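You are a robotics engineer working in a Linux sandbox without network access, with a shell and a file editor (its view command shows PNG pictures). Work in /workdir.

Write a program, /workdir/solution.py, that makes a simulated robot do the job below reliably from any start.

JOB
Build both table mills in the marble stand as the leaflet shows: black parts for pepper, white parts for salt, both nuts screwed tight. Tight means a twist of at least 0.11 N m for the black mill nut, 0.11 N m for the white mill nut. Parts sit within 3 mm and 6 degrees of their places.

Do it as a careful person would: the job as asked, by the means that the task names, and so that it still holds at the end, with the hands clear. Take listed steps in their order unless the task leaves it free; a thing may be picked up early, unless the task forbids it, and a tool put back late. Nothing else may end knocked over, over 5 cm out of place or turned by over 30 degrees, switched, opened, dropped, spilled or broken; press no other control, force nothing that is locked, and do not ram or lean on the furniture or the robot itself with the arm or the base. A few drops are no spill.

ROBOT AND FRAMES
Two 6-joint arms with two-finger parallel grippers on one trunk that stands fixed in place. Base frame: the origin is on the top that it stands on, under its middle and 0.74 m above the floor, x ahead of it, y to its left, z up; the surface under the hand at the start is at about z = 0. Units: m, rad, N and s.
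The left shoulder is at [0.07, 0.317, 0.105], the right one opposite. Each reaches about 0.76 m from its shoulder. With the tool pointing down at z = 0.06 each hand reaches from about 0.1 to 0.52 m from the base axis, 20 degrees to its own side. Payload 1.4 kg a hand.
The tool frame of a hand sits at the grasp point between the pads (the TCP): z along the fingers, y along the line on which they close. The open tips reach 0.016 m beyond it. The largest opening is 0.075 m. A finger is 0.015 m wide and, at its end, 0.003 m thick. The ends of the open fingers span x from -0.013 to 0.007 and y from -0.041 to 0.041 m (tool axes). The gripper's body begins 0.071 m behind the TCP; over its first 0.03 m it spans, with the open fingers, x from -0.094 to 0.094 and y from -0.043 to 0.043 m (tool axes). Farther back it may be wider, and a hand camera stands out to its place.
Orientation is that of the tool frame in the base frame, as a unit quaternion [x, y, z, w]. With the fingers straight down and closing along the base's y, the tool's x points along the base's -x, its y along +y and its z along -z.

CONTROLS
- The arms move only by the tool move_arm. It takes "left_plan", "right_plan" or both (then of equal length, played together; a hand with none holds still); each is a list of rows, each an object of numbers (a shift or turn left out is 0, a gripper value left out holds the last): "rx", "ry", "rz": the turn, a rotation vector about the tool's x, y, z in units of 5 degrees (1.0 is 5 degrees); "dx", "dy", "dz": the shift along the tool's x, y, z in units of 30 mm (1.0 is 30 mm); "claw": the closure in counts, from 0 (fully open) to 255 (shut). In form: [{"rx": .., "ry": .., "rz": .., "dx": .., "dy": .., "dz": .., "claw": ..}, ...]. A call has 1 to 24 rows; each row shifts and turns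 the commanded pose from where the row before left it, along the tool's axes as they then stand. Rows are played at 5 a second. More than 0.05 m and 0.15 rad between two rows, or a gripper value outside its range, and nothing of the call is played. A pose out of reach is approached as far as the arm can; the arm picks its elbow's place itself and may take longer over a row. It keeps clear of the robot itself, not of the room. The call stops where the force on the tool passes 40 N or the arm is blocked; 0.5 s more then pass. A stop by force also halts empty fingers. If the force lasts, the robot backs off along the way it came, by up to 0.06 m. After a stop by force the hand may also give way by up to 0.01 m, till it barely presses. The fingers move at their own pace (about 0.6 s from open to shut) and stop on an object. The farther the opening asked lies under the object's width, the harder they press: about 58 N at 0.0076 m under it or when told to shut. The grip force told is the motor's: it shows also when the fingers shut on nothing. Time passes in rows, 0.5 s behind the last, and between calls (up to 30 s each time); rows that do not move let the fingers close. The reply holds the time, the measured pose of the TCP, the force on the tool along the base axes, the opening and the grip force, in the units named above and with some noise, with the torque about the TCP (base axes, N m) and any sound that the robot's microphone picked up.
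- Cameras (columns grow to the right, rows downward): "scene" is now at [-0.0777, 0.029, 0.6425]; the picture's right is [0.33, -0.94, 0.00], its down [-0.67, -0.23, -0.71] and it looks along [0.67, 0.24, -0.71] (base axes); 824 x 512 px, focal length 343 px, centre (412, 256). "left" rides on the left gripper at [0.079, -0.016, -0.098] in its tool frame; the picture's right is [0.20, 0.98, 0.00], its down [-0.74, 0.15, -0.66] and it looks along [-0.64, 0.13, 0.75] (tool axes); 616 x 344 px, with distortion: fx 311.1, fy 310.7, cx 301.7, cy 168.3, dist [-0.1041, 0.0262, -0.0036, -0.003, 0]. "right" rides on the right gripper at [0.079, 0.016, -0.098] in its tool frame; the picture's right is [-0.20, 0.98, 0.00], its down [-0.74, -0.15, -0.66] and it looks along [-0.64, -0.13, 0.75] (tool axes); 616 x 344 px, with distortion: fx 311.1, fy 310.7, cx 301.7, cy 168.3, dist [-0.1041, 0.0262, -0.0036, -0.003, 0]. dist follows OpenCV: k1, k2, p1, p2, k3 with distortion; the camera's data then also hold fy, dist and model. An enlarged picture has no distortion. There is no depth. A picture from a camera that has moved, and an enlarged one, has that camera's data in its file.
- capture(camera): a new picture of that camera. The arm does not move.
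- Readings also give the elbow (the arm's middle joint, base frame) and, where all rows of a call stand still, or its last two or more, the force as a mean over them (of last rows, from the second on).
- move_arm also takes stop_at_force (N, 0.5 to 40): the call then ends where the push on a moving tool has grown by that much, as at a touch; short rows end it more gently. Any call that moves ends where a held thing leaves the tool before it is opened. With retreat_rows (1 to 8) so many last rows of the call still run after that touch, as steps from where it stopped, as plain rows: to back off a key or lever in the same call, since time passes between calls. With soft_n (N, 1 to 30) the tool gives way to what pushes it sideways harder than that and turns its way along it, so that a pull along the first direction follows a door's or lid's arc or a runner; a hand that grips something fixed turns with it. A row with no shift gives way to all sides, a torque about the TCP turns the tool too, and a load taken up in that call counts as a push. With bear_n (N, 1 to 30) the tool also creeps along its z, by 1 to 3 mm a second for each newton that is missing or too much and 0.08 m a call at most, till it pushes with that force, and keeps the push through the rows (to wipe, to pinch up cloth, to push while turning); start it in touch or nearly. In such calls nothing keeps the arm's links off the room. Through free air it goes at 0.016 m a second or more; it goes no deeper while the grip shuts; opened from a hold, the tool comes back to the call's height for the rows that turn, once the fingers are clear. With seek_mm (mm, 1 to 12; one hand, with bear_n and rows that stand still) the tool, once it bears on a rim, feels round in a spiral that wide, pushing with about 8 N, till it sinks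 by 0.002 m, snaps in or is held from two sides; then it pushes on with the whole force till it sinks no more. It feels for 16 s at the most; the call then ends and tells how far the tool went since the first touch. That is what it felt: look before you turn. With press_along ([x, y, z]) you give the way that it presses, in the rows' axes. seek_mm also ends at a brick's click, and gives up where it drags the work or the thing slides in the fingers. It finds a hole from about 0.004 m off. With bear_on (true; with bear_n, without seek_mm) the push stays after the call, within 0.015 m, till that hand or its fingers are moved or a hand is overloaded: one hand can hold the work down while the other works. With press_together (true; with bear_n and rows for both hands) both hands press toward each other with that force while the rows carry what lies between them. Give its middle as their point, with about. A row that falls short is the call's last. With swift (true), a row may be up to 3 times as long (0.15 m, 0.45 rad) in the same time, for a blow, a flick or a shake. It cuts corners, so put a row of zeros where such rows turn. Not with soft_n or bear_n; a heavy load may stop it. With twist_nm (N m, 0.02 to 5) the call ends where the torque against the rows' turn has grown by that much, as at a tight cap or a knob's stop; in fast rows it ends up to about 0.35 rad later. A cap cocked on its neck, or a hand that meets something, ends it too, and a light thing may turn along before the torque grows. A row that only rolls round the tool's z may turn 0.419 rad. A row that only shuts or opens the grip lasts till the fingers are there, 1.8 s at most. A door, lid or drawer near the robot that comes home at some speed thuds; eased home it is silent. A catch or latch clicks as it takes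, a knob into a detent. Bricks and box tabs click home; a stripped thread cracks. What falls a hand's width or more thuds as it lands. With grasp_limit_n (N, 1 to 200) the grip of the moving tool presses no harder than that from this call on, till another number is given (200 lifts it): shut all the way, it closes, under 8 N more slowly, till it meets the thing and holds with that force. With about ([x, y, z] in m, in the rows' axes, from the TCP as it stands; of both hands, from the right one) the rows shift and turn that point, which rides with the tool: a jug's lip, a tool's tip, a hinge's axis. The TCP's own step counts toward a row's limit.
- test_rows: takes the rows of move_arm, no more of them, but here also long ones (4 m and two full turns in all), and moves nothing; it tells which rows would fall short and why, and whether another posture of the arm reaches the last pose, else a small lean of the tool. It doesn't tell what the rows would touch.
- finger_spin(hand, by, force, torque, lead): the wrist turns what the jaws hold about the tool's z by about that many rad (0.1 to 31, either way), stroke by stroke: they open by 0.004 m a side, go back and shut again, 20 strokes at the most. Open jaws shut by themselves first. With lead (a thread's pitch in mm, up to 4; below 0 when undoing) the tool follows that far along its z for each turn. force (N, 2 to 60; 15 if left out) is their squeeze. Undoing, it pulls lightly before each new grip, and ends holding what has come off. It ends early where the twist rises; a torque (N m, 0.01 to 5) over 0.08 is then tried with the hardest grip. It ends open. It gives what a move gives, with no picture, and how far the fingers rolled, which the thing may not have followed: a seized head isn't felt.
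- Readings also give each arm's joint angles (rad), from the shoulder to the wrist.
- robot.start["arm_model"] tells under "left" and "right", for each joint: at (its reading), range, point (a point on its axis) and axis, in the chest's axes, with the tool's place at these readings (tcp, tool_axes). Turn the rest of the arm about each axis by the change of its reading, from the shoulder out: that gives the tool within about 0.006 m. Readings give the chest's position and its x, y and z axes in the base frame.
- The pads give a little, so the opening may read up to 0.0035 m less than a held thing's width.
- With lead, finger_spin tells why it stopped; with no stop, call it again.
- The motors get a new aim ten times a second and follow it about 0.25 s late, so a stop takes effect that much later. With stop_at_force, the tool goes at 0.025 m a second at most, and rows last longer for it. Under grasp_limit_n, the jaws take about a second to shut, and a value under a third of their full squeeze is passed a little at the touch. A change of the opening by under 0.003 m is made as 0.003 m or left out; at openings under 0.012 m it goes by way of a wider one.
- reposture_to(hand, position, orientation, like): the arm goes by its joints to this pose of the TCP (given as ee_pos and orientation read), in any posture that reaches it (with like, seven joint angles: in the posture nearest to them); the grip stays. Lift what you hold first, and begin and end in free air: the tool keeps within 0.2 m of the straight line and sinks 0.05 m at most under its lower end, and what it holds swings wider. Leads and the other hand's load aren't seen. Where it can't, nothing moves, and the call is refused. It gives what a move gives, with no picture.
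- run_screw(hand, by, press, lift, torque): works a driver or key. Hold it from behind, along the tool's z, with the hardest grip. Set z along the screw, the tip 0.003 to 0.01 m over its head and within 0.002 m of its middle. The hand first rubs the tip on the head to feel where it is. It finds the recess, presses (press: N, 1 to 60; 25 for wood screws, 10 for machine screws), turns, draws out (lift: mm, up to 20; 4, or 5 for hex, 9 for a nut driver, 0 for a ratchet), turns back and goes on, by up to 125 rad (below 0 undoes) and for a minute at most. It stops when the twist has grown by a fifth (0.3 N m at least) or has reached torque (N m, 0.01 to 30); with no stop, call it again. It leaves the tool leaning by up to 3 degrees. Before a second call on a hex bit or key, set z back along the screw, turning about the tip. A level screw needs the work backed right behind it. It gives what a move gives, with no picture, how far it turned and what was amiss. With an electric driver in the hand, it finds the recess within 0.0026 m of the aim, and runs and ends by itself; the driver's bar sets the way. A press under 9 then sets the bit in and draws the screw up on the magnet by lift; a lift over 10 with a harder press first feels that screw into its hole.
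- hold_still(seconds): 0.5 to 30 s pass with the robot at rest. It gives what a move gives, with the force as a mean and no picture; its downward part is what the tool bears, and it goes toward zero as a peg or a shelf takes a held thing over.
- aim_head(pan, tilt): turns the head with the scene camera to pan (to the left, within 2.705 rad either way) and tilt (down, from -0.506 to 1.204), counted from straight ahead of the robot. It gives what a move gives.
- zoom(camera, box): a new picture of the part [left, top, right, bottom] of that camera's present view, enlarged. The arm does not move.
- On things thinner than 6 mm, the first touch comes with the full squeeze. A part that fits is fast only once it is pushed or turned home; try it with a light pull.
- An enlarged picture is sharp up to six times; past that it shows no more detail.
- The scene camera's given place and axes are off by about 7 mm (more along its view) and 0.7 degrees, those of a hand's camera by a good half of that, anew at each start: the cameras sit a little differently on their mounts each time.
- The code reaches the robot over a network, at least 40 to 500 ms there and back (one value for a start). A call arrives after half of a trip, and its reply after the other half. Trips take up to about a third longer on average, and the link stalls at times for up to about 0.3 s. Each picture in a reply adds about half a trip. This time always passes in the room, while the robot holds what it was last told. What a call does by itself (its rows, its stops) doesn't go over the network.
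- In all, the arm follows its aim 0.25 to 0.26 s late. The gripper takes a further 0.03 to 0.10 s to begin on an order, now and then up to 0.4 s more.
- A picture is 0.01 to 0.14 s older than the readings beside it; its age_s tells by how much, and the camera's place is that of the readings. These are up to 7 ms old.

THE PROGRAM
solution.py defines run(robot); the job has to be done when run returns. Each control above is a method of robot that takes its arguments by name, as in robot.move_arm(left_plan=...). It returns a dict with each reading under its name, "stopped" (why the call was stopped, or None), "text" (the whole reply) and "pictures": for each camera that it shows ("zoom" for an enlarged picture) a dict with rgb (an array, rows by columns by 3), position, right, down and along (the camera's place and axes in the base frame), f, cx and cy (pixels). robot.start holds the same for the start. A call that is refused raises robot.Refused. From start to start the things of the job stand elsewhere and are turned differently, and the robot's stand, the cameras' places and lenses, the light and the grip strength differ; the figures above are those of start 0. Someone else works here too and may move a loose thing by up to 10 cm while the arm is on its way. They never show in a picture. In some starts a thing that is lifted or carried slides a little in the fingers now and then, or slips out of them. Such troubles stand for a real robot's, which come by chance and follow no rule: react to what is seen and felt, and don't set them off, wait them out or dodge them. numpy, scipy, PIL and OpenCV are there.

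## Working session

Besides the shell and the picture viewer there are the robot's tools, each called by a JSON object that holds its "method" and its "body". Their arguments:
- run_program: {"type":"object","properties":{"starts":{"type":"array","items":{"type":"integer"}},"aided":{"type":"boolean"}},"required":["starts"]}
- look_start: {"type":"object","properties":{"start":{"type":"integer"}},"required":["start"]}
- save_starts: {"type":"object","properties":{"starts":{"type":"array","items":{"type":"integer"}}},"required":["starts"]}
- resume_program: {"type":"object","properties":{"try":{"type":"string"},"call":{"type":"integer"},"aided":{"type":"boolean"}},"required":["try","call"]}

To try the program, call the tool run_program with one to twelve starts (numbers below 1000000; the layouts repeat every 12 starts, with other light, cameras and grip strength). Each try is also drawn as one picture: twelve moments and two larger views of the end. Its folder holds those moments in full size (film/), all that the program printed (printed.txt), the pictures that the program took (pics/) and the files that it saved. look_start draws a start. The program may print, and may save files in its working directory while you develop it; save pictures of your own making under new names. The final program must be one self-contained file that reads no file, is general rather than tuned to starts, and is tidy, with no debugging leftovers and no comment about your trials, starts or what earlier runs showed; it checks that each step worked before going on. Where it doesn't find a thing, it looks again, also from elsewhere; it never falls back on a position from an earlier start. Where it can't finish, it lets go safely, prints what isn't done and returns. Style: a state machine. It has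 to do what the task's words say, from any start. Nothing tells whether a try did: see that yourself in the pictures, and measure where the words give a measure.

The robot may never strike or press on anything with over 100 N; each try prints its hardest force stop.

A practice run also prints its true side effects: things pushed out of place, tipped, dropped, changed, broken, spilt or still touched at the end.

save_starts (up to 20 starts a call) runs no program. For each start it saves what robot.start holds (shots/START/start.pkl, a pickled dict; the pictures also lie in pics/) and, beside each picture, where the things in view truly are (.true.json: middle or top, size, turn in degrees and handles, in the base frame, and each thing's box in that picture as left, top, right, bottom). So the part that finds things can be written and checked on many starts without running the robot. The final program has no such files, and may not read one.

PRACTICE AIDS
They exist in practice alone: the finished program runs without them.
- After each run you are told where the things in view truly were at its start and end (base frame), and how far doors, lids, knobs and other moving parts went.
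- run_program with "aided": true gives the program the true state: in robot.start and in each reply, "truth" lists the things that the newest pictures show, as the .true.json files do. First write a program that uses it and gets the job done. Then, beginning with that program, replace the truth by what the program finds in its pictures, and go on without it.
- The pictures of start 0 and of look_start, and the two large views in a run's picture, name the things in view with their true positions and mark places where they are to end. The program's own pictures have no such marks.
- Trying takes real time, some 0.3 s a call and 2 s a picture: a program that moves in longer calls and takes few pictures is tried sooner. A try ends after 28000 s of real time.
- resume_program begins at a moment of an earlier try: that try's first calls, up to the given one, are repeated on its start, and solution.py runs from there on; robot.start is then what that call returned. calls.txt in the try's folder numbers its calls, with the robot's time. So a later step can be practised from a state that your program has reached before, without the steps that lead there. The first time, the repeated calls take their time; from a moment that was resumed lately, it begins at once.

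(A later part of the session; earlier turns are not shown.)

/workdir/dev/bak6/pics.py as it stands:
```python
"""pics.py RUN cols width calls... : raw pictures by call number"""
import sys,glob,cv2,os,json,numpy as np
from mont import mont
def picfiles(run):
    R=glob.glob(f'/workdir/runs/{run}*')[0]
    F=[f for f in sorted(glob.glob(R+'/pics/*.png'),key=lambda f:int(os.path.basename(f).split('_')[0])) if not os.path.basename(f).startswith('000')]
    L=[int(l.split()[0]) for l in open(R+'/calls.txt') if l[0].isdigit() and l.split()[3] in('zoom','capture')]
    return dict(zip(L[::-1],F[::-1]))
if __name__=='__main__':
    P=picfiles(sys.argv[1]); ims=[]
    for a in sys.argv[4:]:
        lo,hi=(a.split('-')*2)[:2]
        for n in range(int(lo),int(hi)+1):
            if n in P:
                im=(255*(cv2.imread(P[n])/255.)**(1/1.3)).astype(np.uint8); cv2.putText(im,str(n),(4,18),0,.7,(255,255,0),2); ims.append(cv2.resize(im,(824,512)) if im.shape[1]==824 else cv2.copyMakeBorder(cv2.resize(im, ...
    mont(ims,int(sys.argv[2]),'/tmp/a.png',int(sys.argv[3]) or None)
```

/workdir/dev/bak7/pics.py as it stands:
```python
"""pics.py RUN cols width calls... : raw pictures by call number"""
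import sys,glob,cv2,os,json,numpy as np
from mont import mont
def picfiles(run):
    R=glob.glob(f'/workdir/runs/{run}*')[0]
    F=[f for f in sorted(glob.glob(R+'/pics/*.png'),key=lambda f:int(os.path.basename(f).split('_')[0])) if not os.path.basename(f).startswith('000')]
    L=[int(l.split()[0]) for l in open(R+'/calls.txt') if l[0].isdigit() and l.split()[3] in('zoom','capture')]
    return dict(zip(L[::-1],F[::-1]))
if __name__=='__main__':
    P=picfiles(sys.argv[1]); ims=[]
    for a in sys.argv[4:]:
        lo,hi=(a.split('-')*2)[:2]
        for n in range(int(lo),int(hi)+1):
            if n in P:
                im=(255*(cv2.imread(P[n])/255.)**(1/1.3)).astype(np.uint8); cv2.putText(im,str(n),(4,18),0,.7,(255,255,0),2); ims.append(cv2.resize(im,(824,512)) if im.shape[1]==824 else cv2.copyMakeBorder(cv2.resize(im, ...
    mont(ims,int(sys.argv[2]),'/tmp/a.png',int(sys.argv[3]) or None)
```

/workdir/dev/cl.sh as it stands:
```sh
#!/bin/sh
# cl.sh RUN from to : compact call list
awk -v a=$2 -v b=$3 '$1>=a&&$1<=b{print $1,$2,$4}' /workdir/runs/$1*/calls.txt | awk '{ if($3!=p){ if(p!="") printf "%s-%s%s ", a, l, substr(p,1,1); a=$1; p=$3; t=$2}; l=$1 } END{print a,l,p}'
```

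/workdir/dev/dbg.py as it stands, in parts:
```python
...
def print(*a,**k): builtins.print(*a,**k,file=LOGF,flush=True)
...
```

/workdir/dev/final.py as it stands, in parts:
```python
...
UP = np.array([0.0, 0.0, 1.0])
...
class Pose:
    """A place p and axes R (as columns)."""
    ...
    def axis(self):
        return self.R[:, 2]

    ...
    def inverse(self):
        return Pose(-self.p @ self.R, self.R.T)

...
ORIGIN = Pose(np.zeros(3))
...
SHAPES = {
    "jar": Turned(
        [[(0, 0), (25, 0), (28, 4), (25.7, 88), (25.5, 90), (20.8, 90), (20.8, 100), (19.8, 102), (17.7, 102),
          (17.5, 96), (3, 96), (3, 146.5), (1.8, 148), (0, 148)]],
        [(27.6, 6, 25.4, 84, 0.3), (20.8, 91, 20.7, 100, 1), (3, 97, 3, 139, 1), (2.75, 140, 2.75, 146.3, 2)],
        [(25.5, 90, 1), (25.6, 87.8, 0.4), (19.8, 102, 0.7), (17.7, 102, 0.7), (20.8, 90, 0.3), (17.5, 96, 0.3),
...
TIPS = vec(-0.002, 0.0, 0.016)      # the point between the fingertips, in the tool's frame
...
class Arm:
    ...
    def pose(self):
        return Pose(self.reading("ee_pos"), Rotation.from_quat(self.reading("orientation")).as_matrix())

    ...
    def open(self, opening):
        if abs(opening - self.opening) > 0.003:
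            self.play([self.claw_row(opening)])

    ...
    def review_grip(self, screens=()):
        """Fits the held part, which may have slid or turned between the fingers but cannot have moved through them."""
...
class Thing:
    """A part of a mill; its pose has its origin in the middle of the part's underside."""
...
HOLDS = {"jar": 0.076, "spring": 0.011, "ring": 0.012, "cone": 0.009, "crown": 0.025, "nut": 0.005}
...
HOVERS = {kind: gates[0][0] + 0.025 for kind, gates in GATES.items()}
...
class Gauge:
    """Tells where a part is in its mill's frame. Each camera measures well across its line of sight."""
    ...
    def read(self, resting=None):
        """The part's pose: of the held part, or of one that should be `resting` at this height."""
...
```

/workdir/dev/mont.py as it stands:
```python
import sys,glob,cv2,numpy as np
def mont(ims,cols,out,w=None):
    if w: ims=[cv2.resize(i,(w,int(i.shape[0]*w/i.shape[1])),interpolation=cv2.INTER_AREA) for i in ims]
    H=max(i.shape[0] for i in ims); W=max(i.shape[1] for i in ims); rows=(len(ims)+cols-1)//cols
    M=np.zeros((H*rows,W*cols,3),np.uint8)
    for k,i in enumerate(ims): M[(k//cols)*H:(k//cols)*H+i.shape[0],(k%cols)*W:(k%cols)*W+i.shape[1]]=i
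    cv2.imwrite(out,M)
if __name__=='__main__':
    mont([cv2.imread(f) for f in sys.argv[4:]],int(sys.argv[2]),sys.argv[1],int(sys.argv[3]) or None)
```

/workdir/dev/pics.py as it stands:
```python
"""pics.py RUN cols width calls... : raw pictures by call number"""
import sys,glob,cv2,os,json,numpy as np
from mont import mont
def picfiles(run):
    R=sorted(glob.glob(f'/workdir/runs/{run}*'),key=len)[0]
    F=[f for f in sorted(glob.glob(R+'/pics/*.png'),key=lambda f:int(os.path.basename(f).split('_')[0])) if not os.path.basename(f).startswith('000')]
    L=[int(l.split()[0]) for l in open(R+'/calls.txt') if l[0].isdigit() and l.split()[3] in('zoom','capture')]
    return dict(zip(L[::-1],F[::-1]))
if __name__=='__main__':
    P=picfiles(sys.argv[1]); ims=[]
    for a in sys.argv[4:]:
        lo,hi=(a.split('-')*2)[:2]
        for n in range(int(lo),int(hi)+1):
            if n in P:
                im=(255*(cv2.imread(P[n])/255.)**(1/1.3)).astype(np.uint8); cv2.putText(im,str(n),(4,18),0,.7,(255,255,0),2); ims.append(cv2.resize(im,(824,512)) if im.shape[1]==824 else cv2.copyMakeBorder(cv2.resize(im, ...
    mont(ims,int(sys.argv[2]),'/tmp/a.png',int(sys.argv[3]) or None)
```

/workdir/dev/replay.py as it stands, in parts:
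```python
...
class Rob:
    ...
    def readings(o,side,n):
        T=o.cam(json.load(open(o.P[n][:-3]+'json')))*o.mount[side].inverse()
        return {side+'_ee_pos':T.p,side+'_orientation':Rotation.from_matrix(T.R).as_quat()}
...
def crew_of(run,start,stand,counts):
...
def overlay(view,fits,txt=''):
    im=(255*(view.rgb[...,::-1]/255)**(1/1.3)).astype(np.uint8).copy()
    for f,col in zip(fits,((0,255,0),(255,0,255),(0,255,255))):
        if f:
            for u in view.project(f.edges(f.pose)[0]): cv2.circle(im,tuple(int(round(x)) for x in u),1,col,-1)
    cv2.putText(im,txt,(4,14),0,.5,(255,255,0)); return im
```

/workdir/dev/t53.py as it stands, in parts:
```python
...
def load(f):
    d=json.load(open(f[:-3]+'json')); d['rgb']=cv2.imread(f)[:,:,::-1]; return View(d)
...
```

{"method": "run_program", "body": {"starts": [144,145,146,147,148,149,150,151,152]}}

```text
start 144: the program ran to its end; ended at 1526 s after 1393 calls; force stops 0; side effects: none; picture: runs/057_start144/film.png
truly, at the start (base frame, m): marble mill stand middle [0.369, 0.289, 0.013], turned -86.0 degrees; peppercorn jar middle [0.52, -0.117, 0.074], turned 154.0 degrees; mill spring middle [0.138, 0.457, 0.008], turned 65.0 degrees; black grinding ring middle [0.351, 0.465, 0.012], turned -31.0 degrees; black grinding cone middle [0.281, 0.469, 0.01], turned 119.0 degrees; steel mill crown middle [0.451, 0.103, 0.025], turned 59.0 degrees; rock salt jar middle [0.335, 0.073, 0.074], turned -123.0 degrees; mill spring middle [0.487, 0.372, 0.008], turned -167.0 degrees; white grinding ring middle [0.574, 0.466, 0.012], turned 4.0 degrees; white grinding cone middle [0.421, 0.439, 0.01], turned -165.0 degrees; steel mill crown middle [0.47, 0.013, 0.025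], turned 148.0 degrees; black mill nut middle [0.473, 0.509, 0.009], turned -36.0 degrees; white mill nut middle [0.479, 0.214, 0.009], turned -27.0 degrees; red crossbar middle [0.4, -0.3, 0.021], turned 0.0 degrees; bar rest middle [0.4, -0.255, 0.007], turned 0.0 degrees; funnel bridge middle [0.4, -0.215, 0.018], turned 0.0 degrees
truly, at the end (base frame, m): marble mill stand middle [0.37, 0.289, 0.013], turned -86.0 degrees; peppercorn jar middle [0.376, 0.345, 0.086], turned 153.0 degrees; mill spring middle [0.376, 0.345, 0.116], turned -122.0 degrees; black grinding ring middle [0.375, 0.345, 0.12], turned -162.0 degrees; steel mill crown middle [0.382, 0.236, 0.127], turned -80.0 degrees; rock salt jar middle [0.383, 0.235, 0.086], turned 97.0 degrees; white grinding ring middle [0.382, 0.235, 0.12], turned -134.0 degrees; steel mill crown middle [0.376, 0.345, 0.127], turned 101.0 degrees; black mill nut middle [0.376, 0.345, 0.16], turned -146.0 degrees; white mill nut middle [0.383, 0.235, 0.16], turned 115.0 degrees
the jar of the pepper mill is in place
the jar of the salt mill is in place
the spring of the pepper mill is in place
the spring of the salt mill is in place
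the ring of the pepper mill is in place
fit_in: the ring keeps catching on the salt mill
fit_in: the ring keeps catching on the salt mill
the ring of the salt mill is in place
the cone of the pepper mill is in place
the cone of the salt mill is in place
the crown of the pepper mill is in place
the crown of the salt mill is in place
the nut of the pepper mill is in place
the nut of the pepper mill is tight
the nut of the salt mill is in place
the nut of the salt mill is tight
both mills are built

start 145: the program ran to its end; ended at 1271 s after 896 calls; force stops 0; side effects: none; picture: runs/057_start145/film.png
truly, at the start (base frame, m): marble mill stand middle [0.312, 0.384, 0.013], turned -88.0 degrees; peppercorn jar middle [0.242, 0.067, 0.074], turned -109.0 degrees; mill spring middle [0.375, 0.201, 0.008], turned 155.0 degrees; black grinding ring middle [0.216, 0.576, 0.012], turned -27.0 degrees; black grinding cone middle [0.235, 0.187, 0.01], turned -142.0 degrees; steel mill crown middle [0.332, 0.037, 0.025], turned -16.0 degrees; rock salt jar middle [0.148, 0.178, 0.074], turned 73.0 degrees; mill spring middle [0.14, 0.485, 0.008], turned 35.0 degrees; white grinding ring middle [0.413, 0.468, 0.012], turned 43.0 degrees; white grinding cone middle [0.294, 0.238, 0.01], turned 167.0 degrees; steel mill crown middle [0.333, 0.143, 0.025], turned 11.0 degrees; black mill nut middle [0.325, 0.584, 0.009], turned -145.0 degrees; white mill nut middle [0.447, 0.168, 0.009], turned 34.0 degrees; red crossbar middle [0.35, -0.25, 0.021], turned 0.0 degrees; black thumb nut middle [0.415, -0.38, 0.009], turned -180.0 degrees; bar rest middle [0.35, -0.205, 0.007], turned 0.0 degrees
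truly, at the end (base frame, m): marble mill stand middle [0.313, 0.384, 0.013], turned -88.0 degrees; peppercorn jar middle [0.32, 0.441, 0.086], turned -113.0 degrees; mill spring middle [0.323, 0.331, 0.116], turned -179.0 degrees; steel mill crown middle [0.324, 0.33, 0.127], turned -49.0 degrees; rock salt jar middle [0.324, 0.33, 0.086], turned 20.0 degrees; white grinding ring middle [0.323, 0.33, 0.12], turned -138.0 degrees; steel mill crown middle [0.32, 0.441, 0.127], turned 30.0 degrees; black mill nut middle [0.32, 0.441, 0.16], turned -171.0 degrees; white mill nut middle [0.324, 0.33, 0.16], turned -2.0 degrees
the jar of the pepper mill is in place
the jar of the salt mill is in place
the spring of the pepper mill is in place
the spring of the salt mill is in place
the ring of the pepper mill is in place
the ring of the salt mill is in place
the cone of the pepper mill is in place
the cone of the salt mill is in place
the crown of the pepper mill is in place
the crown of the salt mill is in place
the nut of the pepper mill is in place
the nut of the pepper mill is tight
the nut of the salt mill is in place
the nut of the salt mill is tight
both mills are built

start 146: the program ran to its end; ended at 1486 s after 1286 calls; force stops 0; side effects: none; picture: runs/057_start146/film.png
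truly, at the start (base frame, m): marble mill stand middle [0.304, 0.42, 0.013], turned -92.0 degrees; peppercorn jar middle [0.406, 0.322, 0.074], turned -6.0 degrees; mill spring middle [0.357, 0.159, 0.008], turned -17.0 degrees; black grinding ring middle [0.275, 0.624, 0.012], turned -71.0 degrees; black grinding cone middle [0.127, 0.495, 0.01], turned -115.0 degrees; steel mill crown middle [0.31, 0.053, 0.025], turned -144.0 degrees; rock salt jar middle [0.137, -0.029, 0.074], turned 165.0 degrees; mill spring middle [0.56, 0.514, 0.008], turned 93.0 degrees; white grinding ring middle [0.35, 0.582, 0.012], turned -179.0 degrees; white grinding cone middle [0.393, 0.078, 0.01], turned -159.0 degrees; steel mill crown middle [0.338, 0.236, 0.025], turned 138.0 degrees; white mill nut middle [0.414, 0.225, 0.009], turned 76.0 degrees; red crossbar middle [0.35, -0.25, 0.021], turned 0.0 degrees; black thumb nut middle [0.415, -0.38, 0.009], turned -180.0 degrees; bar rest middle [0.35, -0.205, 0.007], turned 0.0 degrees; funnel bridge middle [0.35, -0.165, 0.018], turned 0.0 degrees
truly, at the end (base frame, m): marble mill stand middle [0.305, 0.42, 0.013], turned -92.0 degrees; peppercorn jar middle [0.316, 0.476, 0.086], turned -69.0 degrees; black grinding ring middle [0.316, 0.475, 0.12], turned -164.0 degrees; black grinding cone middle [0.316, 0.475, 0.134], turned 56.0 degrees; steel mill crown middle [0.316, 0.475, 0.127], turned -134.0 degrees; rock salt jar middle [0.312, 0.366, 0.086], turned 99.0 degrees; mill spring middle [0.313, 0.366, 0.116], turned -66.0 degrees; white grinding ring middle [0.313, 0.366, 0.12], turned -3.0 degrees; steel mill crown middle [0.313, 0.367, 0.127], turned -7.0 degrees; black mill nut middle [0.316, 0.476, 0.16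], turned 146.0 degrees; white mill nut middle [0.312, 0.366, 0.16], turned -55.0 degrees
the jar of the pepper mill is in place
the jar of the salt mill is in place
the spring of the pepper mill is in place
the spring of the salt mill is in place
the ring of the pepper mill is in place
the ring of the salt mill is in place
deliver: the left arm stopped in row 6 (left hand): the held thing left the tool
the cone of the salt mill is in place
deliver: the left arm stopped in row 11 (left hand): the held thing left the tool
the cone of the pepper mill is in place
the crown of the pepper mill is in place
the crown of the salt mill is in place
the nut of the pepper mill is in place
the nut of the pepper mill is tight
the nut of the salt mill is in place
the nut of the salt mill is tight
both mills are built

start 147: the program ran to its end; ended at 1520 s after 1149 calls; force stops 0; side effects: none; picture: runs/057_start147/film.png
truly, at the start (base frame, m): marble mill stand middle [0.368, 0.299, 0.013], turned -89.0 degrees; peppercorn jar middle [0.404, 0.023, 0.074], turned 116.0 degrees; mill spring middle [0.451, 0.374, 0.008], turned -151.0 degrees; black grinding ring middle [0.417, 0.106, 0.012], turned -120.0 degrees; black grinding cone middle [0.407, 0.441, 0.01], turned -131.0 degrees; steel mill crown middle [0.558, -0.094, 0.025], turned -149.0 degrees; rock salt jar middle [0.208, 0.096, 0.074], turned -10.0 degrees; mill spring middle [0.292, 0.373, 0.008], turned 109.0 degrees; white grinding ring middle [0.142, 0.427, 0.012], turned -114.0 degrees; steel mill crown middle [0.315, 0.092, 0.025], turned 99.0 degrees; black mill nut middle [0.345, 0.577, 0.009], turned -175.0 degrees; white mill nut middle [0.397, -0.076, 0.009], turned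 50.0 degrees; red crossbar middle [0.4, -0.3, 0.021], turned 0.0 degrees; bar rest middle [0.4, -0.255, 0.007], turned 0.0 degrees; funnel bridge middle [0.4, -0.215, 0.018], turned 0.0 degrees; black thumb nut middle [0.465, -0.43, 0.009], turned -180.0 degrees
truly, at the end (base frame, m): marble mill stand middle [0.368, 0.299, 0.013], turned -89.0 degrees; peppercorn jar middle [0.377, 0.355, 0.086], turned 68.0 degrees; mill spring middle [0.378, 0.245, 0.116], turned -147.0 degrees; black grinding ring middle [0.377, 0.354, 0.12], turned -172.0 degrees; black grinding cone middle [0.376, 0.355, 0.134], turned -144.0 degrees; steel mill crown middle [0.379, 0.245, 0.127], turned -142.0 degrees; rock salt jar middle [0.378, 0.245, 0.086], turned -16.0 degrees; steel mill crown middle [0.376, 0.354, 0.127], turned 69.0 degrees; black mill nut middle [0.377, 0.355, 0.16], turned 89.0 degrees; white mill nut middle [0.378, 0.245, 0.16], turned 59.0 degrees
the jar of the pepper mill is in place
the jar of the salt mill is in place
the spring of the pepper mill is in place
the spring of the salt mill does not sit right
the spring of the salt mill is in place
the ring of the pepper mill is in place
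the ring of the salt mill is in place
the cone of the pepper mill is in place
fit_in: the cone keeps catching on the salt mill
the cone of the salt mill is in place
the crown of the pepper mill is in place
the crown of the salt mill is in place
pick: the black nut is not where it was seen
the nut of the pepper mill is in place
the nut of the pepper mill is tight
the nut of the salt mill is in place
the nut of the salt mill is tight
both mills are built

start 148: the program ran to its end; ended at 1301 s after 1033 calls; force stops 1, the hardest at 40 N; side effects: none; picture: runs/057_start148/film.png
truly, at the start (base frame, m): marble mill stand middle [0.338, 0.267, 0.013], turned -91.0 degrees; peppercorn jar middle [0.152, 0.009, 0.074], turned -17.0 degrees; mill spring middle [0.327, 0.04, 0.008], turned 61.0 degrees; black grinding ring middle [0.466, 0.256, 0.012], turned 56.0 degrees; black grinding cone middle [0.435, 0.351, 0.01], turned -29.0 degrees; steel mill crown middle [0.226, -0.203, 0.025], turned -3.0 degrees; rock salt jar middle [0.461, -0.208, 0.074], turned -94.0 degrees; mill spring middle [0.411, 0.414, 0.008], turned -139.0 degrees; white grinding ring middle [0.157, 0.236, 0.012], turned 41.0 degrees; steel mill crown middle [0.402, 0.102, 0.025], turned 177.0 degrees; black mill nut middle [0.31, 0.421, 0.009], turned -99.0 degrees; white mill nut middle [0.492, 0.396, 0.009], turned -48.0 degrees; funnel bridge middle [0.4, -0.315, 0.018], turned 0.0 degrees; bar rest middle [0.4, -0.355, 0.007], turned 0.0 degrees; red crossbar middle [0.4, -0.4, 0.021], turned 0.0 degrees; mill parts board middle [0.245, 0.235, 0.01], turned -90.0 degrees
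truly, at the end (base frame, m): marble mill stand middle [0.338, 0.267, 0.013], turned -91.0 degrees; peppercorn jar middle [0.348, 0.323, 0.086], turned 20.0 degrees; black grinding ring middle [0.348, 0.323, 0.12], turned -27.0 degrees; black grinding cone middle [0.348, 0.323, 0.134], turned -22.0 degrees; steel mill crown middle [0.347, 0.323, 0.127], turned 29.0 degrees; rock salt jar middle [0.347, 0.214, 0.086], turned -34.0 degrees; mill spring middle [0.346, 0.214, 0.116], turned 87.0 degrees; steel mill crown middle [0.346, 0.213, 0.127], turned 160.0 degrees; black mill nut middle [0.348, 0.323, 0.16], turned -162.0 degrees; white mill nut middle [0.347, 0.214, 0.16], turned -126.0 degrees
the jar of the pepper mill is in place
the jar of the salt mill is in place
the spring of the pepper mill is in place
the spring of the salt mill is in place
the ring of the pepper mill is in place
the ring of the salt mill is in place
the cone of the salt mill is in place
the cone of the pepper mill is in place
the crown of the pepper mill is in place
the crown of the salt mill is in place
the nut of the pepper mill is in place
the nut of the pepper mill is tight
the nut of the salt mill is in place
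screw: the left arm stopped in row 24 (left hand): the force on the tool passed its limit at 40 N (the readings are from after the stop)
the nut of the salt mill is tight
both mills are built

start 149: the program ran to its end; ended at 1289 s after 920 calls; force stops 0; side effects: none; picture: runs/057_start149/film.png
truly, at the start (base frame, m): marble mill stand middle [0.29, 0.274, 0.013], turned -93.0 degrees; peppercorn jar middle [0.39, 0.026, 0.074], turned 3.0 degrees; mill spring middle [0.302, 0.082, 0.008], turned 33.0 degrees; black grinding ring middle [0.346, 0.527, 0.012], turned -144.0 degrees; black grinding cone middle [0.567, 0.394, 0.01], turned 140.0 degrees; steel mill crown middle [0.15, -0.104, 0.025], turned -178.0 degrees; rock salt jar middle [0.06, 0.128, 0.074], turned -156.0 degrees; mill spring middle [0.251, 0.133, 0.008], turned 84.0 degrees; white grinding ring middle [0.246, 0.496, 0.012], turned 103.0 degrees; steel mill crown middle [0.146, 0.045, 0.025], turned -81.0 degrees; black mill nut middle [0.399, 0.281, 0.009], turned -88.0 degrees; white mill nut middle [0.357, -0.045, 0.009], turned 75.0 degrees; funnel bridge middle [0.35, -0.265, 0.018], turned 0.0 degrees; red crossbar middle [0.35, -0.35, 0.021], turned 0.0 degrees; bar rest middle [0.35, -0.305, 0.007], turned 0.0 degrees; black thumb nut middle [0.415, -0.48, 0.009], turned -180.0 degrees
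truly, at the end (base frame, m): marble mill stand middle [0.291, 0.274, 0.013], turned -93.0 degrees; peppercorn jar middle [0.303, 0.329, 0.086], turned -86.0 degrees; black grinding ring middle [0.302, 0.329, 0.12], turned 3.0 degrees; black grinding cone middle [0.302, 0.33, 0.134], turned -15.0 degrees; steel mill crown middle [0.304, 0.329, 0.127], turned 128.0 degrees; rock salt jar middle [0.298, 0.219, 0.086], turned 29.0 degrees; steel mill crown middle [0.297, 0.22, 0.127], turned 108.0 degrees; black mill nut middle [0.303, 0.329, 0.16], turned 106.0 degrees; white mill nut middle [0.298, 0.219, 0.16], turned -95.0 degrees
the jar of the pepper mill is in place
the jar of the salt mill is in place
the spring of the pepper mill is in place
the spring of the salt mill is in place
the ring of the pepper mill is in place
the ring of the salt mill is in place
the cone of the pepper mill is in place
the cone of the salt mill is in place
the crown of the pepper mill is in place
the crown of the salt mill is in place
the nut of the pepper mill is in place
the nut of the pepper mill is tight
the nut of the salt mill is in place
the nut of the salt mill is tight
both mills are built

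start 150: the program ran to its end; ended at 1404 s after 1032 calls; force stops 0; side effects: none; picture: runs/057_start150/film.png
truly, at the start (base frame, m): marble mill stand middle [0.395, 0.281, 0.013], turned 92.0 degrees; peppercorn jar middle [0.456, -0.12, 0.074], turned 90.0 degrees; mill spring middle [0.238, 0.095, 0.017], turned -112.0 degrees; black grinding ring middle [0.436, -0.045, 0.012], turned 68.0 degrees; black grinding cone middle [0.125, 0.014, 0.01], turned -112.0 degrees; steel mill crown middle [0.493, -0.294, 0.025], turned 43.0 degrees; rock salt jar middle [0.276, -0.214, 0.074], turned 151.0 degrees; mill spring middle [0.483, 0.184, 0.008], turned 120.0 degrees; white grinding ring middle [0.524, 0.258, 0.012], turned 119.0 degrees; white grinding cone middle [0.105, 0.143, 0.01], turned 12.0 degrees; steel mill crown middle [0.326, 0.047, 0.025], turned 95.0 degrees; black mill nut middle [0.138, 0.237, 0.009], turned -56.0 degrees; white mill nut middle [0.263, -0.009, 0.009], turned -8.0 degrees; mill parts board middle [0.256, 0.184, 0.01], turned -91.0 degrees; funnel bridge middle [0.4, -0.415, 0.018], turned 0.0 degrees; bar rest middle [0.4, -0.455, 0.007], turned 0.0 degrees
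truly, at the end (base frame, m): marble mill stand middle [0.396, 0.281, 0.013], turned 92.0 degrees; peppercorn jar middle [0.391, 0.227, 0.086], turned 49.0 degrees; steel mill crown middle [0.39, 0.226, 0.127], turned 86.0 degrees; rock salt jar middle [0.385, 0.338, 0.086], turned -164.0 degrees; mill spring middle [0.391, 0.226, 0.116], turned 30.0 degrees; white grinding ring middle [0.385, 0.337, 0.12], turned 166.0 degrees; steel mill crown middle [0.385, 0.338, 0.127], turned 117.0 degrees; black mill nut middle [0.391, 0.227, 0.16], turned -47.0 degrees; white mill nut middle [0.385, 0.338, 0.16], turned 63.0 degrees
the jar of the salt mill is in place
the jar of the pepper mill is in place
the spring of the salt mill is in place
the spring of the pepper mill is in place
the ring of the salt mill is in place
the ring of the pepper mill is in place
the cone of the salt mill is in place
the cone of the pepper mill is in place
the crown of the salt mill is in place
the crown of the pepper mill is in place
the nut of the salt mill is in place
the nut of the salt mill is tight
the nut of the pepper mill is in place
the nut of the pepper mill is tight
both mills are built

start 151: the program ran to its end; ended at 1241 s after 1000 calls; force stops 0; side effects: none; picture: runs/057_start151/film.png
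truly, at the start (base frame, m): marble mill stand middle [0.298, 0.165, 0.013], turned -86.0 degrees; peppercorn jar middle [0.372, -0.311, 0.074], turned -87.0 degrees; mill spring middle [0.153, -0.142, 0.008], turned -138.0 degrees; black grinding ring middle [0.182, -0.01, 0.012], turned 141.0 degrees; black grinding cone middle [0.245, 0.37, 0.01], turned 9.0 degrees; steel mill crown middle [0.516, -0.348, 0.025], turned -107.0 degrees; rock salt jar middle [0.32, -0.203, 0.074], turned -126.0 degrees; mill spring middle [0.434, 0.099, 0.008], turned -103.0 degrees; white grinding ring middle [0.444, 0.256, 0.012], turned 126.0 degrees; white grinding cone middle [0.296, -0.297, 0.01], turned 10.0 degrees; steel mill crown middle [0.406, 0.032, 0.025], turned -177.0 degrees; black mill nut middle [0.402, 0.192, 0.009], turned 132.0 degrees; white mill nut middle [0.531, 0.309, 0.009], turned 131.0 degrees; funnel bridge middle [0.35, -0.415, 0.018], turned 0.0 degrees; bar rest middle [0.35, -0.455, 0.007], turned 0.0 degrees; red crossbar middle [0.35, -0.5, 0.021], turned 0.0 degrees
truly, at the end (base frame, m): marble mill stand middle [0.299, 0.165, 0.013], turned -86.0 degrees; peppercorn jar middle [0.304, 0.221, 0.086], turned 132.0 degrees; steel mill crown middle [0.312, 0.111, 0.127], turned -80.0 degrees; rock salt jar middle [0.312, 0.111, 0.086], turned -162.0 degrees; mill spring middle [0.312, 0.112, 0.116], turned -107.0 degrees; white grinding ring middle [0.312, 0.112, 0.12], turned 54.0 degrees; steel mill crown middle [0.304, 0.222, 0.127], turned -58.0 degrees; black mill nut middle [0.304, 0.221, 0.16], turned -18.0 degrees; white mill nut middle [0.312, 0.111, 0.16], turned 57.0 degrees
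the jar of the pepper mill is in place
the jar of the salt mill is in place
the spring of the pepper mill is in place
the spring of the salt mill is in place
the ring of the pepper mill is in place
the ring of the salt mill is in place
the cone of the pepper mill is in place
the cone of the salt mill is in place
the crown of the pepper mill is in place
the crown of the salt mill is in place
the nut of the pepper mill is in place
the nut of the pepper mill is tight
the nut of the salt mill is in place
the nut of the salt mill is tight
both mills are built

start 152: the program ran to its end; ended at 1482 s after 1032 calls; force stops 0; side effects: none; picture: runs/057_start152/film.png
truly, at the start (base frame, m): marble mill stand middle [0.412, 0.259, 0.013], turned -122.0 degrees; peppercorn jar middle [0.455, -0.009, 0.074], turned -128.0 degrees; mill spring middle [0.27, 0.062, 0.006], turned 26.0 degrees; black grinding ring middle [0.216, 0.347, 0.012], turned -115.0 degrees; black grinding cone middle [0.571, 0.346, 0.01], turned 92.0 degrees; steel mill crown middle [0.46, -0.116, 0.025], turned 2.0 degrees; rock salt jar middle [0.146, -0.013, 0.074], turned 91.0 degrees; mill spring middle [0.184, 0.26, 0.017], turned -70.0 degrees; white grinding ring middle [0.275, 0.412, 0.012], turned -28.0 degrees; white grinding cone middle [0.185, -0.191, 0.01], turned -79.0 degrees; steel mill crown middle [0.244, -0.291, 0.025], turned -5.0 degrees; black mill nut middle [0.385, 0.08, 0.009], turned -74.0 degrees; white mill nut middle [0.326, -0.057, 0.009], turned -21.0 degrees; funnel bridge middle [0.4, -0.365, 0.018], turned 0.0 degrees; bar rest middle [0.4, -0.405, 0.007], turned 0.0 degrees; red crossbar middle [0.4, -0.45, 0.021], turned 0.0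 degrees
truly, at the end (base frame, m): marble mill stand middle [0.413, 0.259, 0.013], turned -122.0 degrees; peppercorn jar middle [0.45, 0.302, 0.086], turned 175.0 degrees; black grinding cone middle [0.45, 0.302, 0.134], turned 28.0 degrees; steel mill crown middle [0.45, 0.301, 0.127], turned -31.0 degrees; rock salt jar middle [0.392, 0.208, 0.086], turned 104.0 degrees; steel mill crown middle [0.393, 0.208, 0.127], turned 4.0 degrees; black mill nut middle [0.45, 0.302, 0.16], turned -123.0 degrees; white mill nut middle [0.392, 0.208, 0.16], turned -12.0 degrees
the jar of the pepper mill is in place
the jar of the salt mill is in place
the spring of the pepper mill is in place
the spring of the salt mill is in place
the ring of the pepper mill is in place
the ring of the salt mill is in place
the cone of the pepper mill is in place
the cone of the salt mill is in place
the crown of the pepper mill is in place
the crown of the salt mill is in place
the nut of the pepper mill is in place
the nut of the pepper mill is tight
the nut of the salt mill is in place
the nut of the salt mill is tight
both mills are built
```

```bash
cd /workdir/dev; python - <<'E'
import cv2,glob
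from mont import mont
ims=[]
for s in range(144,153):
    F=sorted(glob.glob(f'../runs/057_start{s}/film/*')); im=cv2.imread(F[-1]); cv2.putText(im,str(s),(6,30),0,1,(255,255,0),2); ims.append(im)
mont(ims,3,'/tmp/b.png',560)
E
grep -n "stop\|limit" ../runs/057_start148/calls.txt | tail -12 | cut -c1-200; sh cl.sh 057_start148 900 1033
```

```text
900-900m 901-903z 904-906m 907-909z 910-911m 912-913z 914-914m 915-915t 916-917m 918-920z 921-921m 922-922z 923-924m 925-925z 926-927m 928-928z 929-929m 930-930z 931-931m 932-932z 933-933m 934-934z 935-936m 937-937z 938-938m 939-939z 940-941m 942-942z 943-943m 944-944z 945-945m 946-946z 947-948m 949-949z 950-950m 951-951z 952-953m 954-954z 955-955m 956-956z 957-957m 958-958z 959-959m 960-960z 961-961m 962-962z 963-963m 964-964z 965-966m 967-967z 968-968m 969-969z 970-971m 972-972z 973-977m 978-978z 979-984m 985-985z 986-991m 992-1003z 1004-1004t 1005-1006m 1007-1009z 1010-1010m 1011-1011z 1012-1012m 1013-1013z 1014-1017m 1018-1018z 1019-1023m 1024-1024z 1025-1030m 1031 1033 zoom
```

View /tmp/b.png

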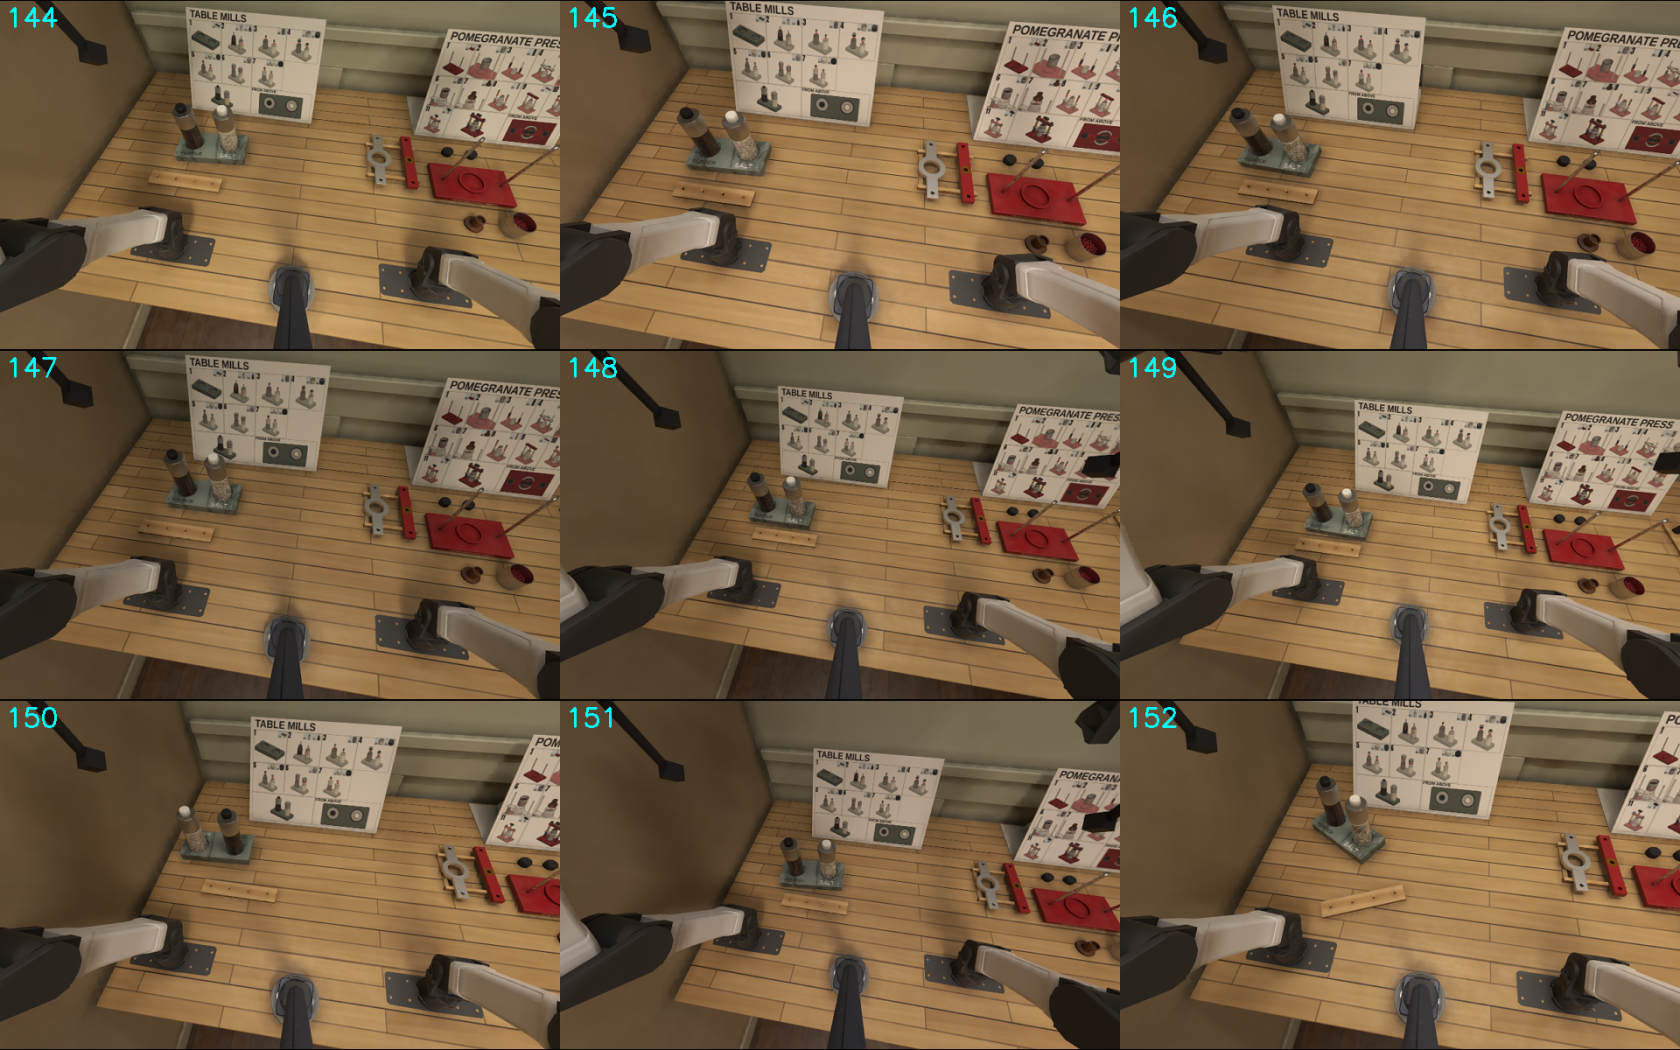

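{"method": "save_starts", "body": {"starts": [144,147]}}

```text
shots/144: start.pkl, pics/000_scene.true.json, pics/000_right.true.json, pics/000_left.true.json
shots/147: start.pkl, pics/000_scene.true.json, pics/000_right.true.json, pics/000_left.true.json
```

```bash
cd /workdir/dev; cat > gl.py <<'E'
"""gl.py RUN: where gauges begin (t, moves, then 6+ zooms)"""
import sys,json,re,numpy as np
from pics import picfiles
L=[l.split() for l in open(f'../runs/{sys.argv[1]}/calls.txt') if l[0].isdigit()]
s=''.join(l[3][0] for l in L); P=picfiles(sys.argv[1])
out=[]
for m in re.finditer(r'tm{2,4}(z{5,})((?:mz{2,5})*)',s):
    n=m.start(1)+1; p=json.load(open(P[n][:-3]+'json'))['position']
    out.append(f"{n}-{m.end()} z{len(m.group(1))} moves {m.group(2).count('m')} {np.round(p,2)}")
print('\n'.join(out))
E
python gl.py 057_start144; echo; python gl.py 057_start147
```

```text
103-121 z7 moves 3 [0.25 0.31 0.19]
147-169 z7 moves 4 [0.25 0.25 0.19]
196-309 z6 moves 27 [0.26 0.32 0.28]
337-374 z6 moves 8 [0.27 0.24 0.28]
401-430 z6 moves 6 [0.26 0.31 0.28]
456-581 z6 moves 30 [0.25 0.25 0.24]
604-729 z6 moves 29 [0.25 0.25 0.23]
798-827 z6 moves 6 [0.26 0.24 0.28]
853-874 z6 moves 4 [0.27 0.31 0.28]
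900-925 z6 moves 5 [0.27 0.23 0.28]
952-981 z6 moves 6 [0.26 0.31 0.29]
1027-1084 z6 moves 13 [0.26 0.24 0.29]
1113-1130 z6 moves 3 [0.3  0.26 0.27]
1262-1279 z6 moves 3 [0.28 0.17 0.27]

69-87 z7 moves 3 [0.25 0.35 0.18]
113-131 z7 moves 3 [0.25 0.26 0.19]
158-183 z6 moves 5 [0.25 0.32 0.25]
210-231 z6 moves 4 [0.26 0.26 0.27]
280-309 z6 moves 6 [0.27 0.33 0.28]
334-371 z6 moves 8 [0.27 0.25 0.28]
397-438 z6 moves 9 [0.25 0.31 0.24]
466-611 z6 moves 35 [0.27 0.25 0.28]
633-654 z6 moves 4 [0.26 0.24 0.27]
681-714 z6 moves 7 [0.27 0.31 0.29]
778-819 z6 moves 9 [0.26 0.25 0.29]
867-884 z6 moves 3 [0.31 0.25 0.26]
1014-1039 z6 moves 5 [0.28 0.19 0.27]
```

```bash
cd /workdir/dev; cat > t88.py <<'E'
"""t88.py RUN start x y yaw nb nw mill kind first last [show calls]"""
from replay import *
a=sys.argv; run=a[1]
r,c=crew_of(run,int(a[2]),tuple(map(float,a[3:6])),(int(a[6]),int(a[7]))); ml=c.world.mills[int(a[8])]; arm=c.left; kind=a[9]; first,last=int(a[10]),int(a[11])
show=[int(x) for x in a[12:]]
L={int(l.split()[0]):l.split()[3][0] for l in open(f'../runs/{run}/calls.txt') if l[0].isdigit()}
ims=[]; txt=['']
def log(self,camera,base,part):
    hand=self.__dict__.pop('hand',None)
    if base:
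        p=part and base.pose.inverse()*part.pose
        txt[0]+=f' {camera.name[0]} {base.score:.2f} '+(f'{p.p*1000}{np.degrees(p.axis[:2])}{part.score:.2f}' if p else 'none')
        if r.n in show: ims.append(overlay(base.view,[base,part and (part if part.view is base.view else None),hand],str(r.n)))
Gauge.log=log
W=2*SHAPES[kind].radius-.0025
c.link.readings.update({**r.readings('left',first),**r.readings('right',first+3),'left_gripper_width':W})
arm.load=Thing(kind,ml.colour,ORIGIN)
g=arm.pose.inverse()*Pose(ml.well+UP*HOVERS[kind]); g=Pose(TIPS-g.axis*HOLDS[kind],g.R); arm.grip=arm.first_grip=g
for _ in range(3): r.n=first+1; f=arm.review_grip(); arm.first_grip=arm.grip
G=Gauge(c,ml,kind); G.cameras=[arm.camera,c.right.camera]
for n in [first]+[n for n in range(first+1,last) if L[n]=='z' and L[n-1]=='m']:
    c.link.readings.update(r.readings('left',n)); r.n=n-1; txt[0]=''
    try: p=G.read(); print(n,'G',p.p*1000,np.degrees(p.axis[:2]),'z',round(arm.pose.p[2]*1000,1),txt[0])
    except Trouble as t: print(n,t)
if ims: mont(ims,3,'/tmp/a.png',600)
E
python t88.py 057_start144 144 .369 .289 -86 3 2 1 ring 456 581 461 501 505 500 504 541 & python t88.py 057_start147 147 .368 .299 -89 4 3 1 cone 466 611 > /tmp/o2; wait; cp /tmp/a.png /tmp/b.png; cat /tmp/o2 | cut -c1-150
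```

```text
456 G [ -3.2  -2.5 178.1] [0.2 0.6] z 204.4  l 0.78 [ -4.2  -2.4 178.2][-1.6  0.9]0.87 r 0.88 [ -3.3  -3.2 178.4][-0.1 -1.1]0.71
463 G [ -1.   -0.5 158.9] [0.8 0.6] z 185.4  l 0.78 [ -0.7  -0.5 159.1][-0.3  0.7]0.85 r 0.85 [ -1.7  -1.5 158.4][1.2 1.1]0.66
467 G [  0.3   0.9 156.1] [0.2 0.5] z 182.7  l 0.77 [  0.5   0.8 156.3][-0.5  0.6]0.85 r 0.83 [ -0.2   0.2 155.6][0.6 1.2]0.65
471 G [  1.2   0.4 111.9] [-0.4  0.6] z 139.2  l 0.74 [  0.3   0.6 112.5][-0.7  0.6]0.85 r 0.56 [  0.5  -0.8 111.4][-0.2  0.8]0.62
475 G [  1.4   0.4 110.5] [0.2 0.5] z 137.4  l 0.75 [  0.7   0.5 111.1][-0.7  0.6]0.87 r 0.59 [  0.8  -0.4 109.8][0.7 1. ]0.52
479 G [  0.7   0.6 107.3] [-0.4  0.5] z 134.5  l 0.76 [ -0.3   0.7 107.8][-0.3  0.6]0.86 r 0.48 [  0.2  -0.9 107.5][-1.2 -1.6]0.82
483 G [  0.8  -0.4 100.3] [-2.7  0.6] z 127.4  l 0.82 [  0.1  -0.3 100.6][-2.7  0.6]0.79
466 G [  3.2   3.8 174.3] [-1.  -0.6] z 208.0  l 0.73 [  1.2   3.9 175.6][-1.3 -0.6]0.73 r 0.86 [  2.7   2.5 174.4][-0.7 -0.1]0.89
473 G [ -0.9   0.7 157.9] [-0.1 -0.6] z 192.1  l 0.76 [ -2.7   0.8 159.2][-0.5 -0.6]0.72 r 0.84 [ -1.5  -0.4 158. ][0.5 0.6]0.80
477 G [ -0.7   0.2 156.6] [ 0.2 -0.6] z 190.5  l 0.76 [ -2.2   0.2 157.7][-0.4 -0.6]0.74 r 0.84 [ -1.2  -1.1 156.7][ 0.5 -0.2]0.76
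481 G [ -0.3  -0.3 142.4] [ 0.7 -0.3] z 176.3  l 0.74 [ -1.3  -0.2 143.2][-0.2 -0.3]0.75 r 0.79 [ -1.1  -1.9 142.7][ 0.9 -0.3]0.77
485 G [ -0.1  -0.1 140. ] [ 1.  -0.2] z 172.8  l 0.74 [ -1.2  -0.1 140.8][-0.1 -0.1]0.74 r 0.75 [ -0.5  -0.9 140.1][ 1.  -0.4]0.76
489 G [  0.   -0.1 140. ] [ 0.8 -0.2] z 172.8  l 0.73 [ -0.9  -0.  140.7][-0.3 -0.1]0.75 r 0.80 [ -0.4  -0.9 140.1][ 0.9 -0.4]0.76
493 G [  0.    0.1 140. ] [ 1.4 -0.1] z 172.6  l 0.74 [ -0.8   0.1 140.6][ 0.2 -0. ]0.74 r 0.77 [ -0.5  -0.9 140.1][ 1.4 -0.4]0.75
497 G [ -0.2   0.3 139.9] [ 1.4 -0. ] z 172.8  l 0.73 [ -1.3   0.4 140.6][0.2 0.1]0.73 r 0.77 [ -0.6  -0.6 140.1][ 1.5 -0.2]0.74
501 G [  0.3  -0.  145.7] [ 2.1 -0.3] z 179.1  l 0.73 [ -0.6   0.  146.4][ 0.7 -0.1]0.74 r 0.77 [ -0.1  -0.9 145.8][ 2.  -0.7]0.77
505 G [ -0.6  -0.1 145.1] [ 1.2 -0.2] z 178.6  l 0.73 [ -1.5  -0.1 145.8][-0.  -0.1]0.75 r 0.81 [ -1.5  -1.8 145.3][ 1.4 -0.2]0.80
509 G [  0.2   0.2 139.9] [ 0.4 -0. ] z 172.3  l 0.71 [ -0.7   0.2 140.6][-0.7  0. ]0.75 r 0.75 [ -0.8  -1.4 140.2][ 0.6 -0. ]0.78
513 G [  0.4   0.4 139.9] [ 0.6 -0. ] z 172.4  l 0.71 [ -0.9   0.5 140.8][-0.7  0.1]0.74 r 0.77 [ -0.1  -0.5 140. ][ 0.6 -0.3]0.75
517 G [  0.    0.5 139.8] [ 0.1 -0.1] z 172.5  l 0.69 [ -1.3   0.5 140.7][-0.9  0. ]0.74 r 0.79 [ -0.5  -0.4 139.9][ 0.1 -0.3]0.75
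521 G [  0.3   0.6 139.8] [-0.8  0.2] z 172.4  l 0.71 [ -1.2   0.6 140.8][-1.6  0.3]0.74 r 0.78 [ -0.1  -0.4 139.9][-0.8 -0. ]0.74
525 G [  0.1   0.1 145.4] [0.7 0.5] z 178.9  l 0.69 [ -1.1   0.1 146.3][-0.8  0.7]0.75 r 0.81 [ -0.3  -0.9 145.6][ 0.5 -0.2]0.77
529 G [  0.   -0.1 146.2] [1.1 0.4] z 179.6  l 0.69 [ -0.8  -0.1 146.8][-0.2  0.6]0.74 r 0.83 [ -0.3  -0.7 146.2][ 1.  -0.1]0.78
533 G [ -0.   -0.3 146.2] [0.9 0.5] z 179.7  l 0.68 [ -0.7  -0.2 146.7][-0.   0.6]0.75 r 0.82 [ -0.9  -1.8 146.3][0.8 0.1]0.80
537 G [ -0.4  -0.1 145.3] [1.4 0.9] z 179.3  l 0.70 [ -1.3  -0.1 146.1][-0.2  1.1]0.75 r 0.81 [ -0.8  -0.8 145.4][1.2 0.2]0.80
541 G [ -0.3  -0.2 145. ] [0.4 0.7] z 179.1  l 0.71 [ -1.4  -0.2 145.9][-0.5  0.8]0.74 r 0.78 [ -1.2  -1.6 145.1][0.2 0.2]0.78
545 G [  0.9   0.5 139.6] [-2.1  0.5] z 172.4  l 0.69 [ -0.3   0.5 140.4][-3.2  0.6]0.72 r 0.73 [  0.4  -0.5 139.8][-2.1  0.1]0.78
549 G [  0.8   0.4 139.7] [-2.5  0.8] z 172.4  l 0.68 [ -0.9   0.4 140.8][-3.5  0.9]0.72 r 0.74 [  0.3  -0.4 139.8][-2.5  0.5]0.76
553 G [  0.7   0.5 139.7] [-2.5  1.1] z 172.5  l 0.70 [ -1.    0.6 140.8][-3.6  1.2]0.71 r 0.75 [  0.3  -0.2 139.8][-2.6  0.9]0.76
557 G [  0.7   0.5 139.7] [-2.5  1.9] z 173.2  l 0.68 [ -1.    0.6 140.8][-3.7  2. ]0.69 r 0.72 [  0.3  -0.2 139.8][-2.6  1.5]0.75
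561 G [ -0.2   0.5 145.1] [-0.1  2.4] z 179.3  l 0.69 [ -2.1   0.6 146.5][-1.   2.6]0.73 r 0.69 [ -1.1  -1.1 145.2][-0.5  1.5]0.75
565 G [ -0.1   0.2 145. ] [0.5 1.8] z 179.8  l 0.70 [ -1.8   0.2 146.3][-0.5  1.9]0.73 r 0.64 [ -1.1  -1.6 145.1][0.3 1. ]0.74
569 G [  0.2   0.4 143.7] [1.  1.6] z 178.8  l 0.68 [ -1.9   0.5 145.6][0.1 1.7]0.76 r 0.60 [ -0.9  -1.2 143.7][0.9 1.1]0.75
573 G [  0.2   0.3 143.7] [1.2 1.1] z 178.8  l 0.69 [ -1.7   0.4 145.4][0.3 1.2]0.75 r 0.59 [ -0.9  -1.2 143.6][1.1 0.4]0.76
577 G [  0.3   0.5 144.1] [0.8 1.1] z 179.4  l 0.70 [ -1.7   0.5 145.9][-0.2  1.2]0.71 r 0.59 [ -0.7  -0.9 144. ][0.7 0.4]0.77
581 G [  0.4   0.4 143.9] [0.4 0.9] z 179.1  l 0.72 [ -1.7   0.4 145.7][-0.7  1. ]0.75 r 0.58 [ -0.6  -0.9 143.7][0.2 0.1]0.78
585 G [  0.4   0.5 144.8] [0.7 1.1] z 179.9  l 0.69 [ -1.5   0.5 146.4][-0.6  1.3]0.76 r 0.58 [ -0.6  -0.9 144.7][0.6 0.3]0.77
589 G [  0.5   0.5 143.5] [0.6 1.1] z 178.7  l 0.69 [ -1.5   0.5 145.4][-0.4  1.2]0.75 r 0.58 [ -0.5  -0.8 143.3][0.5 0.3]0.78
593 G [  1.6   0.5 139.4] [-1.4  1.1] z 173.7  l 0.69 [ -0.1   0.6 140.9][-2.6  1.3]0.75 r 0.58 [  0.6  -0.7 139.2][-1.7 -0. ]0.79
597 G [  1.2   0.2 139.5] [-1.3  1.5] z 173.7  l 0.70 [ -1.    0.3 141.3][-2.6  1.7]0.75 r 0.57 [  0.1  -1.1 139.4][-1.6  0.4]0.79
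601 G [  1.2   0.3 139.5] [-1.6  2.1] z 173.6  l 0.71 [ -1.1   0.4 141.3][-2.7  2.2]0.73 r 0.54 [  0.3  -1.  139.3][-1.9  1.1]0.79
605 G [  1.2   0.2 139.5] [-1.3  2.8] z 173.7  l 0.71 [ -1.4   0.3 141.7][-2.4  3. ]0.75 r 0.51 [  0.1  -1.1 139. ][-1.6  1.7]0.78
609 G [  0.4   0.8 144.9] [0.9 3. ] z 179.9  l 0.70 [ -1.8   0.8 147.3][0.2 3.1]0.76 r 0.62 [ -1.2  -1.1 144.5][0.5 2. ]0.77Traceback (most recent call last):
  File "/workdir/dev/t88.py", line 23, in <module>
    try: p=G.read(); print(n,'G',p.p*1000,np.degrees(p.axis[:2]),'z',round(arm.pose.p[2]*1000,1),txt[0])
           ~~~~~~^^
  File "/workdir/dev/mill.py", line 2493, in read
    base = self.find_mill(camera, expected())
  File "/workdir/dev/mill.py", line 2438, in find_mill
    fit = self.fit_mill(camera, part, False, self.first_sight(camera, part))
  File "/workdir/dev/mill.py", line 2408, in fit_mill
    view = camera.look(np.vstack([marks, part.point(self.part.corners)]), 2 * np.max(spread))
  File "/workdir/dev/mill.py", line 834, in look
    return self.enlarge((low + high) / 2, (self.whole.size / (high - low)).min())
           ~~~~~~~~~~~~^^^^^^^^^^^^^^^^^^^^^^^^^^^^^^^^^^^^^^^^^^^^^^^^^^^^^^^^^^
  File "/workdir/dev/mill.py", line 824, in enlarge
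    view = View(self.link.call("zoom", camera=self.name, box=box)["pictures"]["zoom"])
                ~~~~~~~~~~~~~~^^^^^^^^^^^^^^^^^^^^^^^^^^^^^^^^^^^
  File "/workdir/dev/mill.py", line 799, in call
    reply = getattr(self.robot, control)(**arguments)
  File "/workdir/dev/replay.py", line 25, in zoom
    o.n+=1; return {'pictures':{'zoom':pic(o.P[o.n])}}
                                           ~~~^^^^^
KeyError: 490
```

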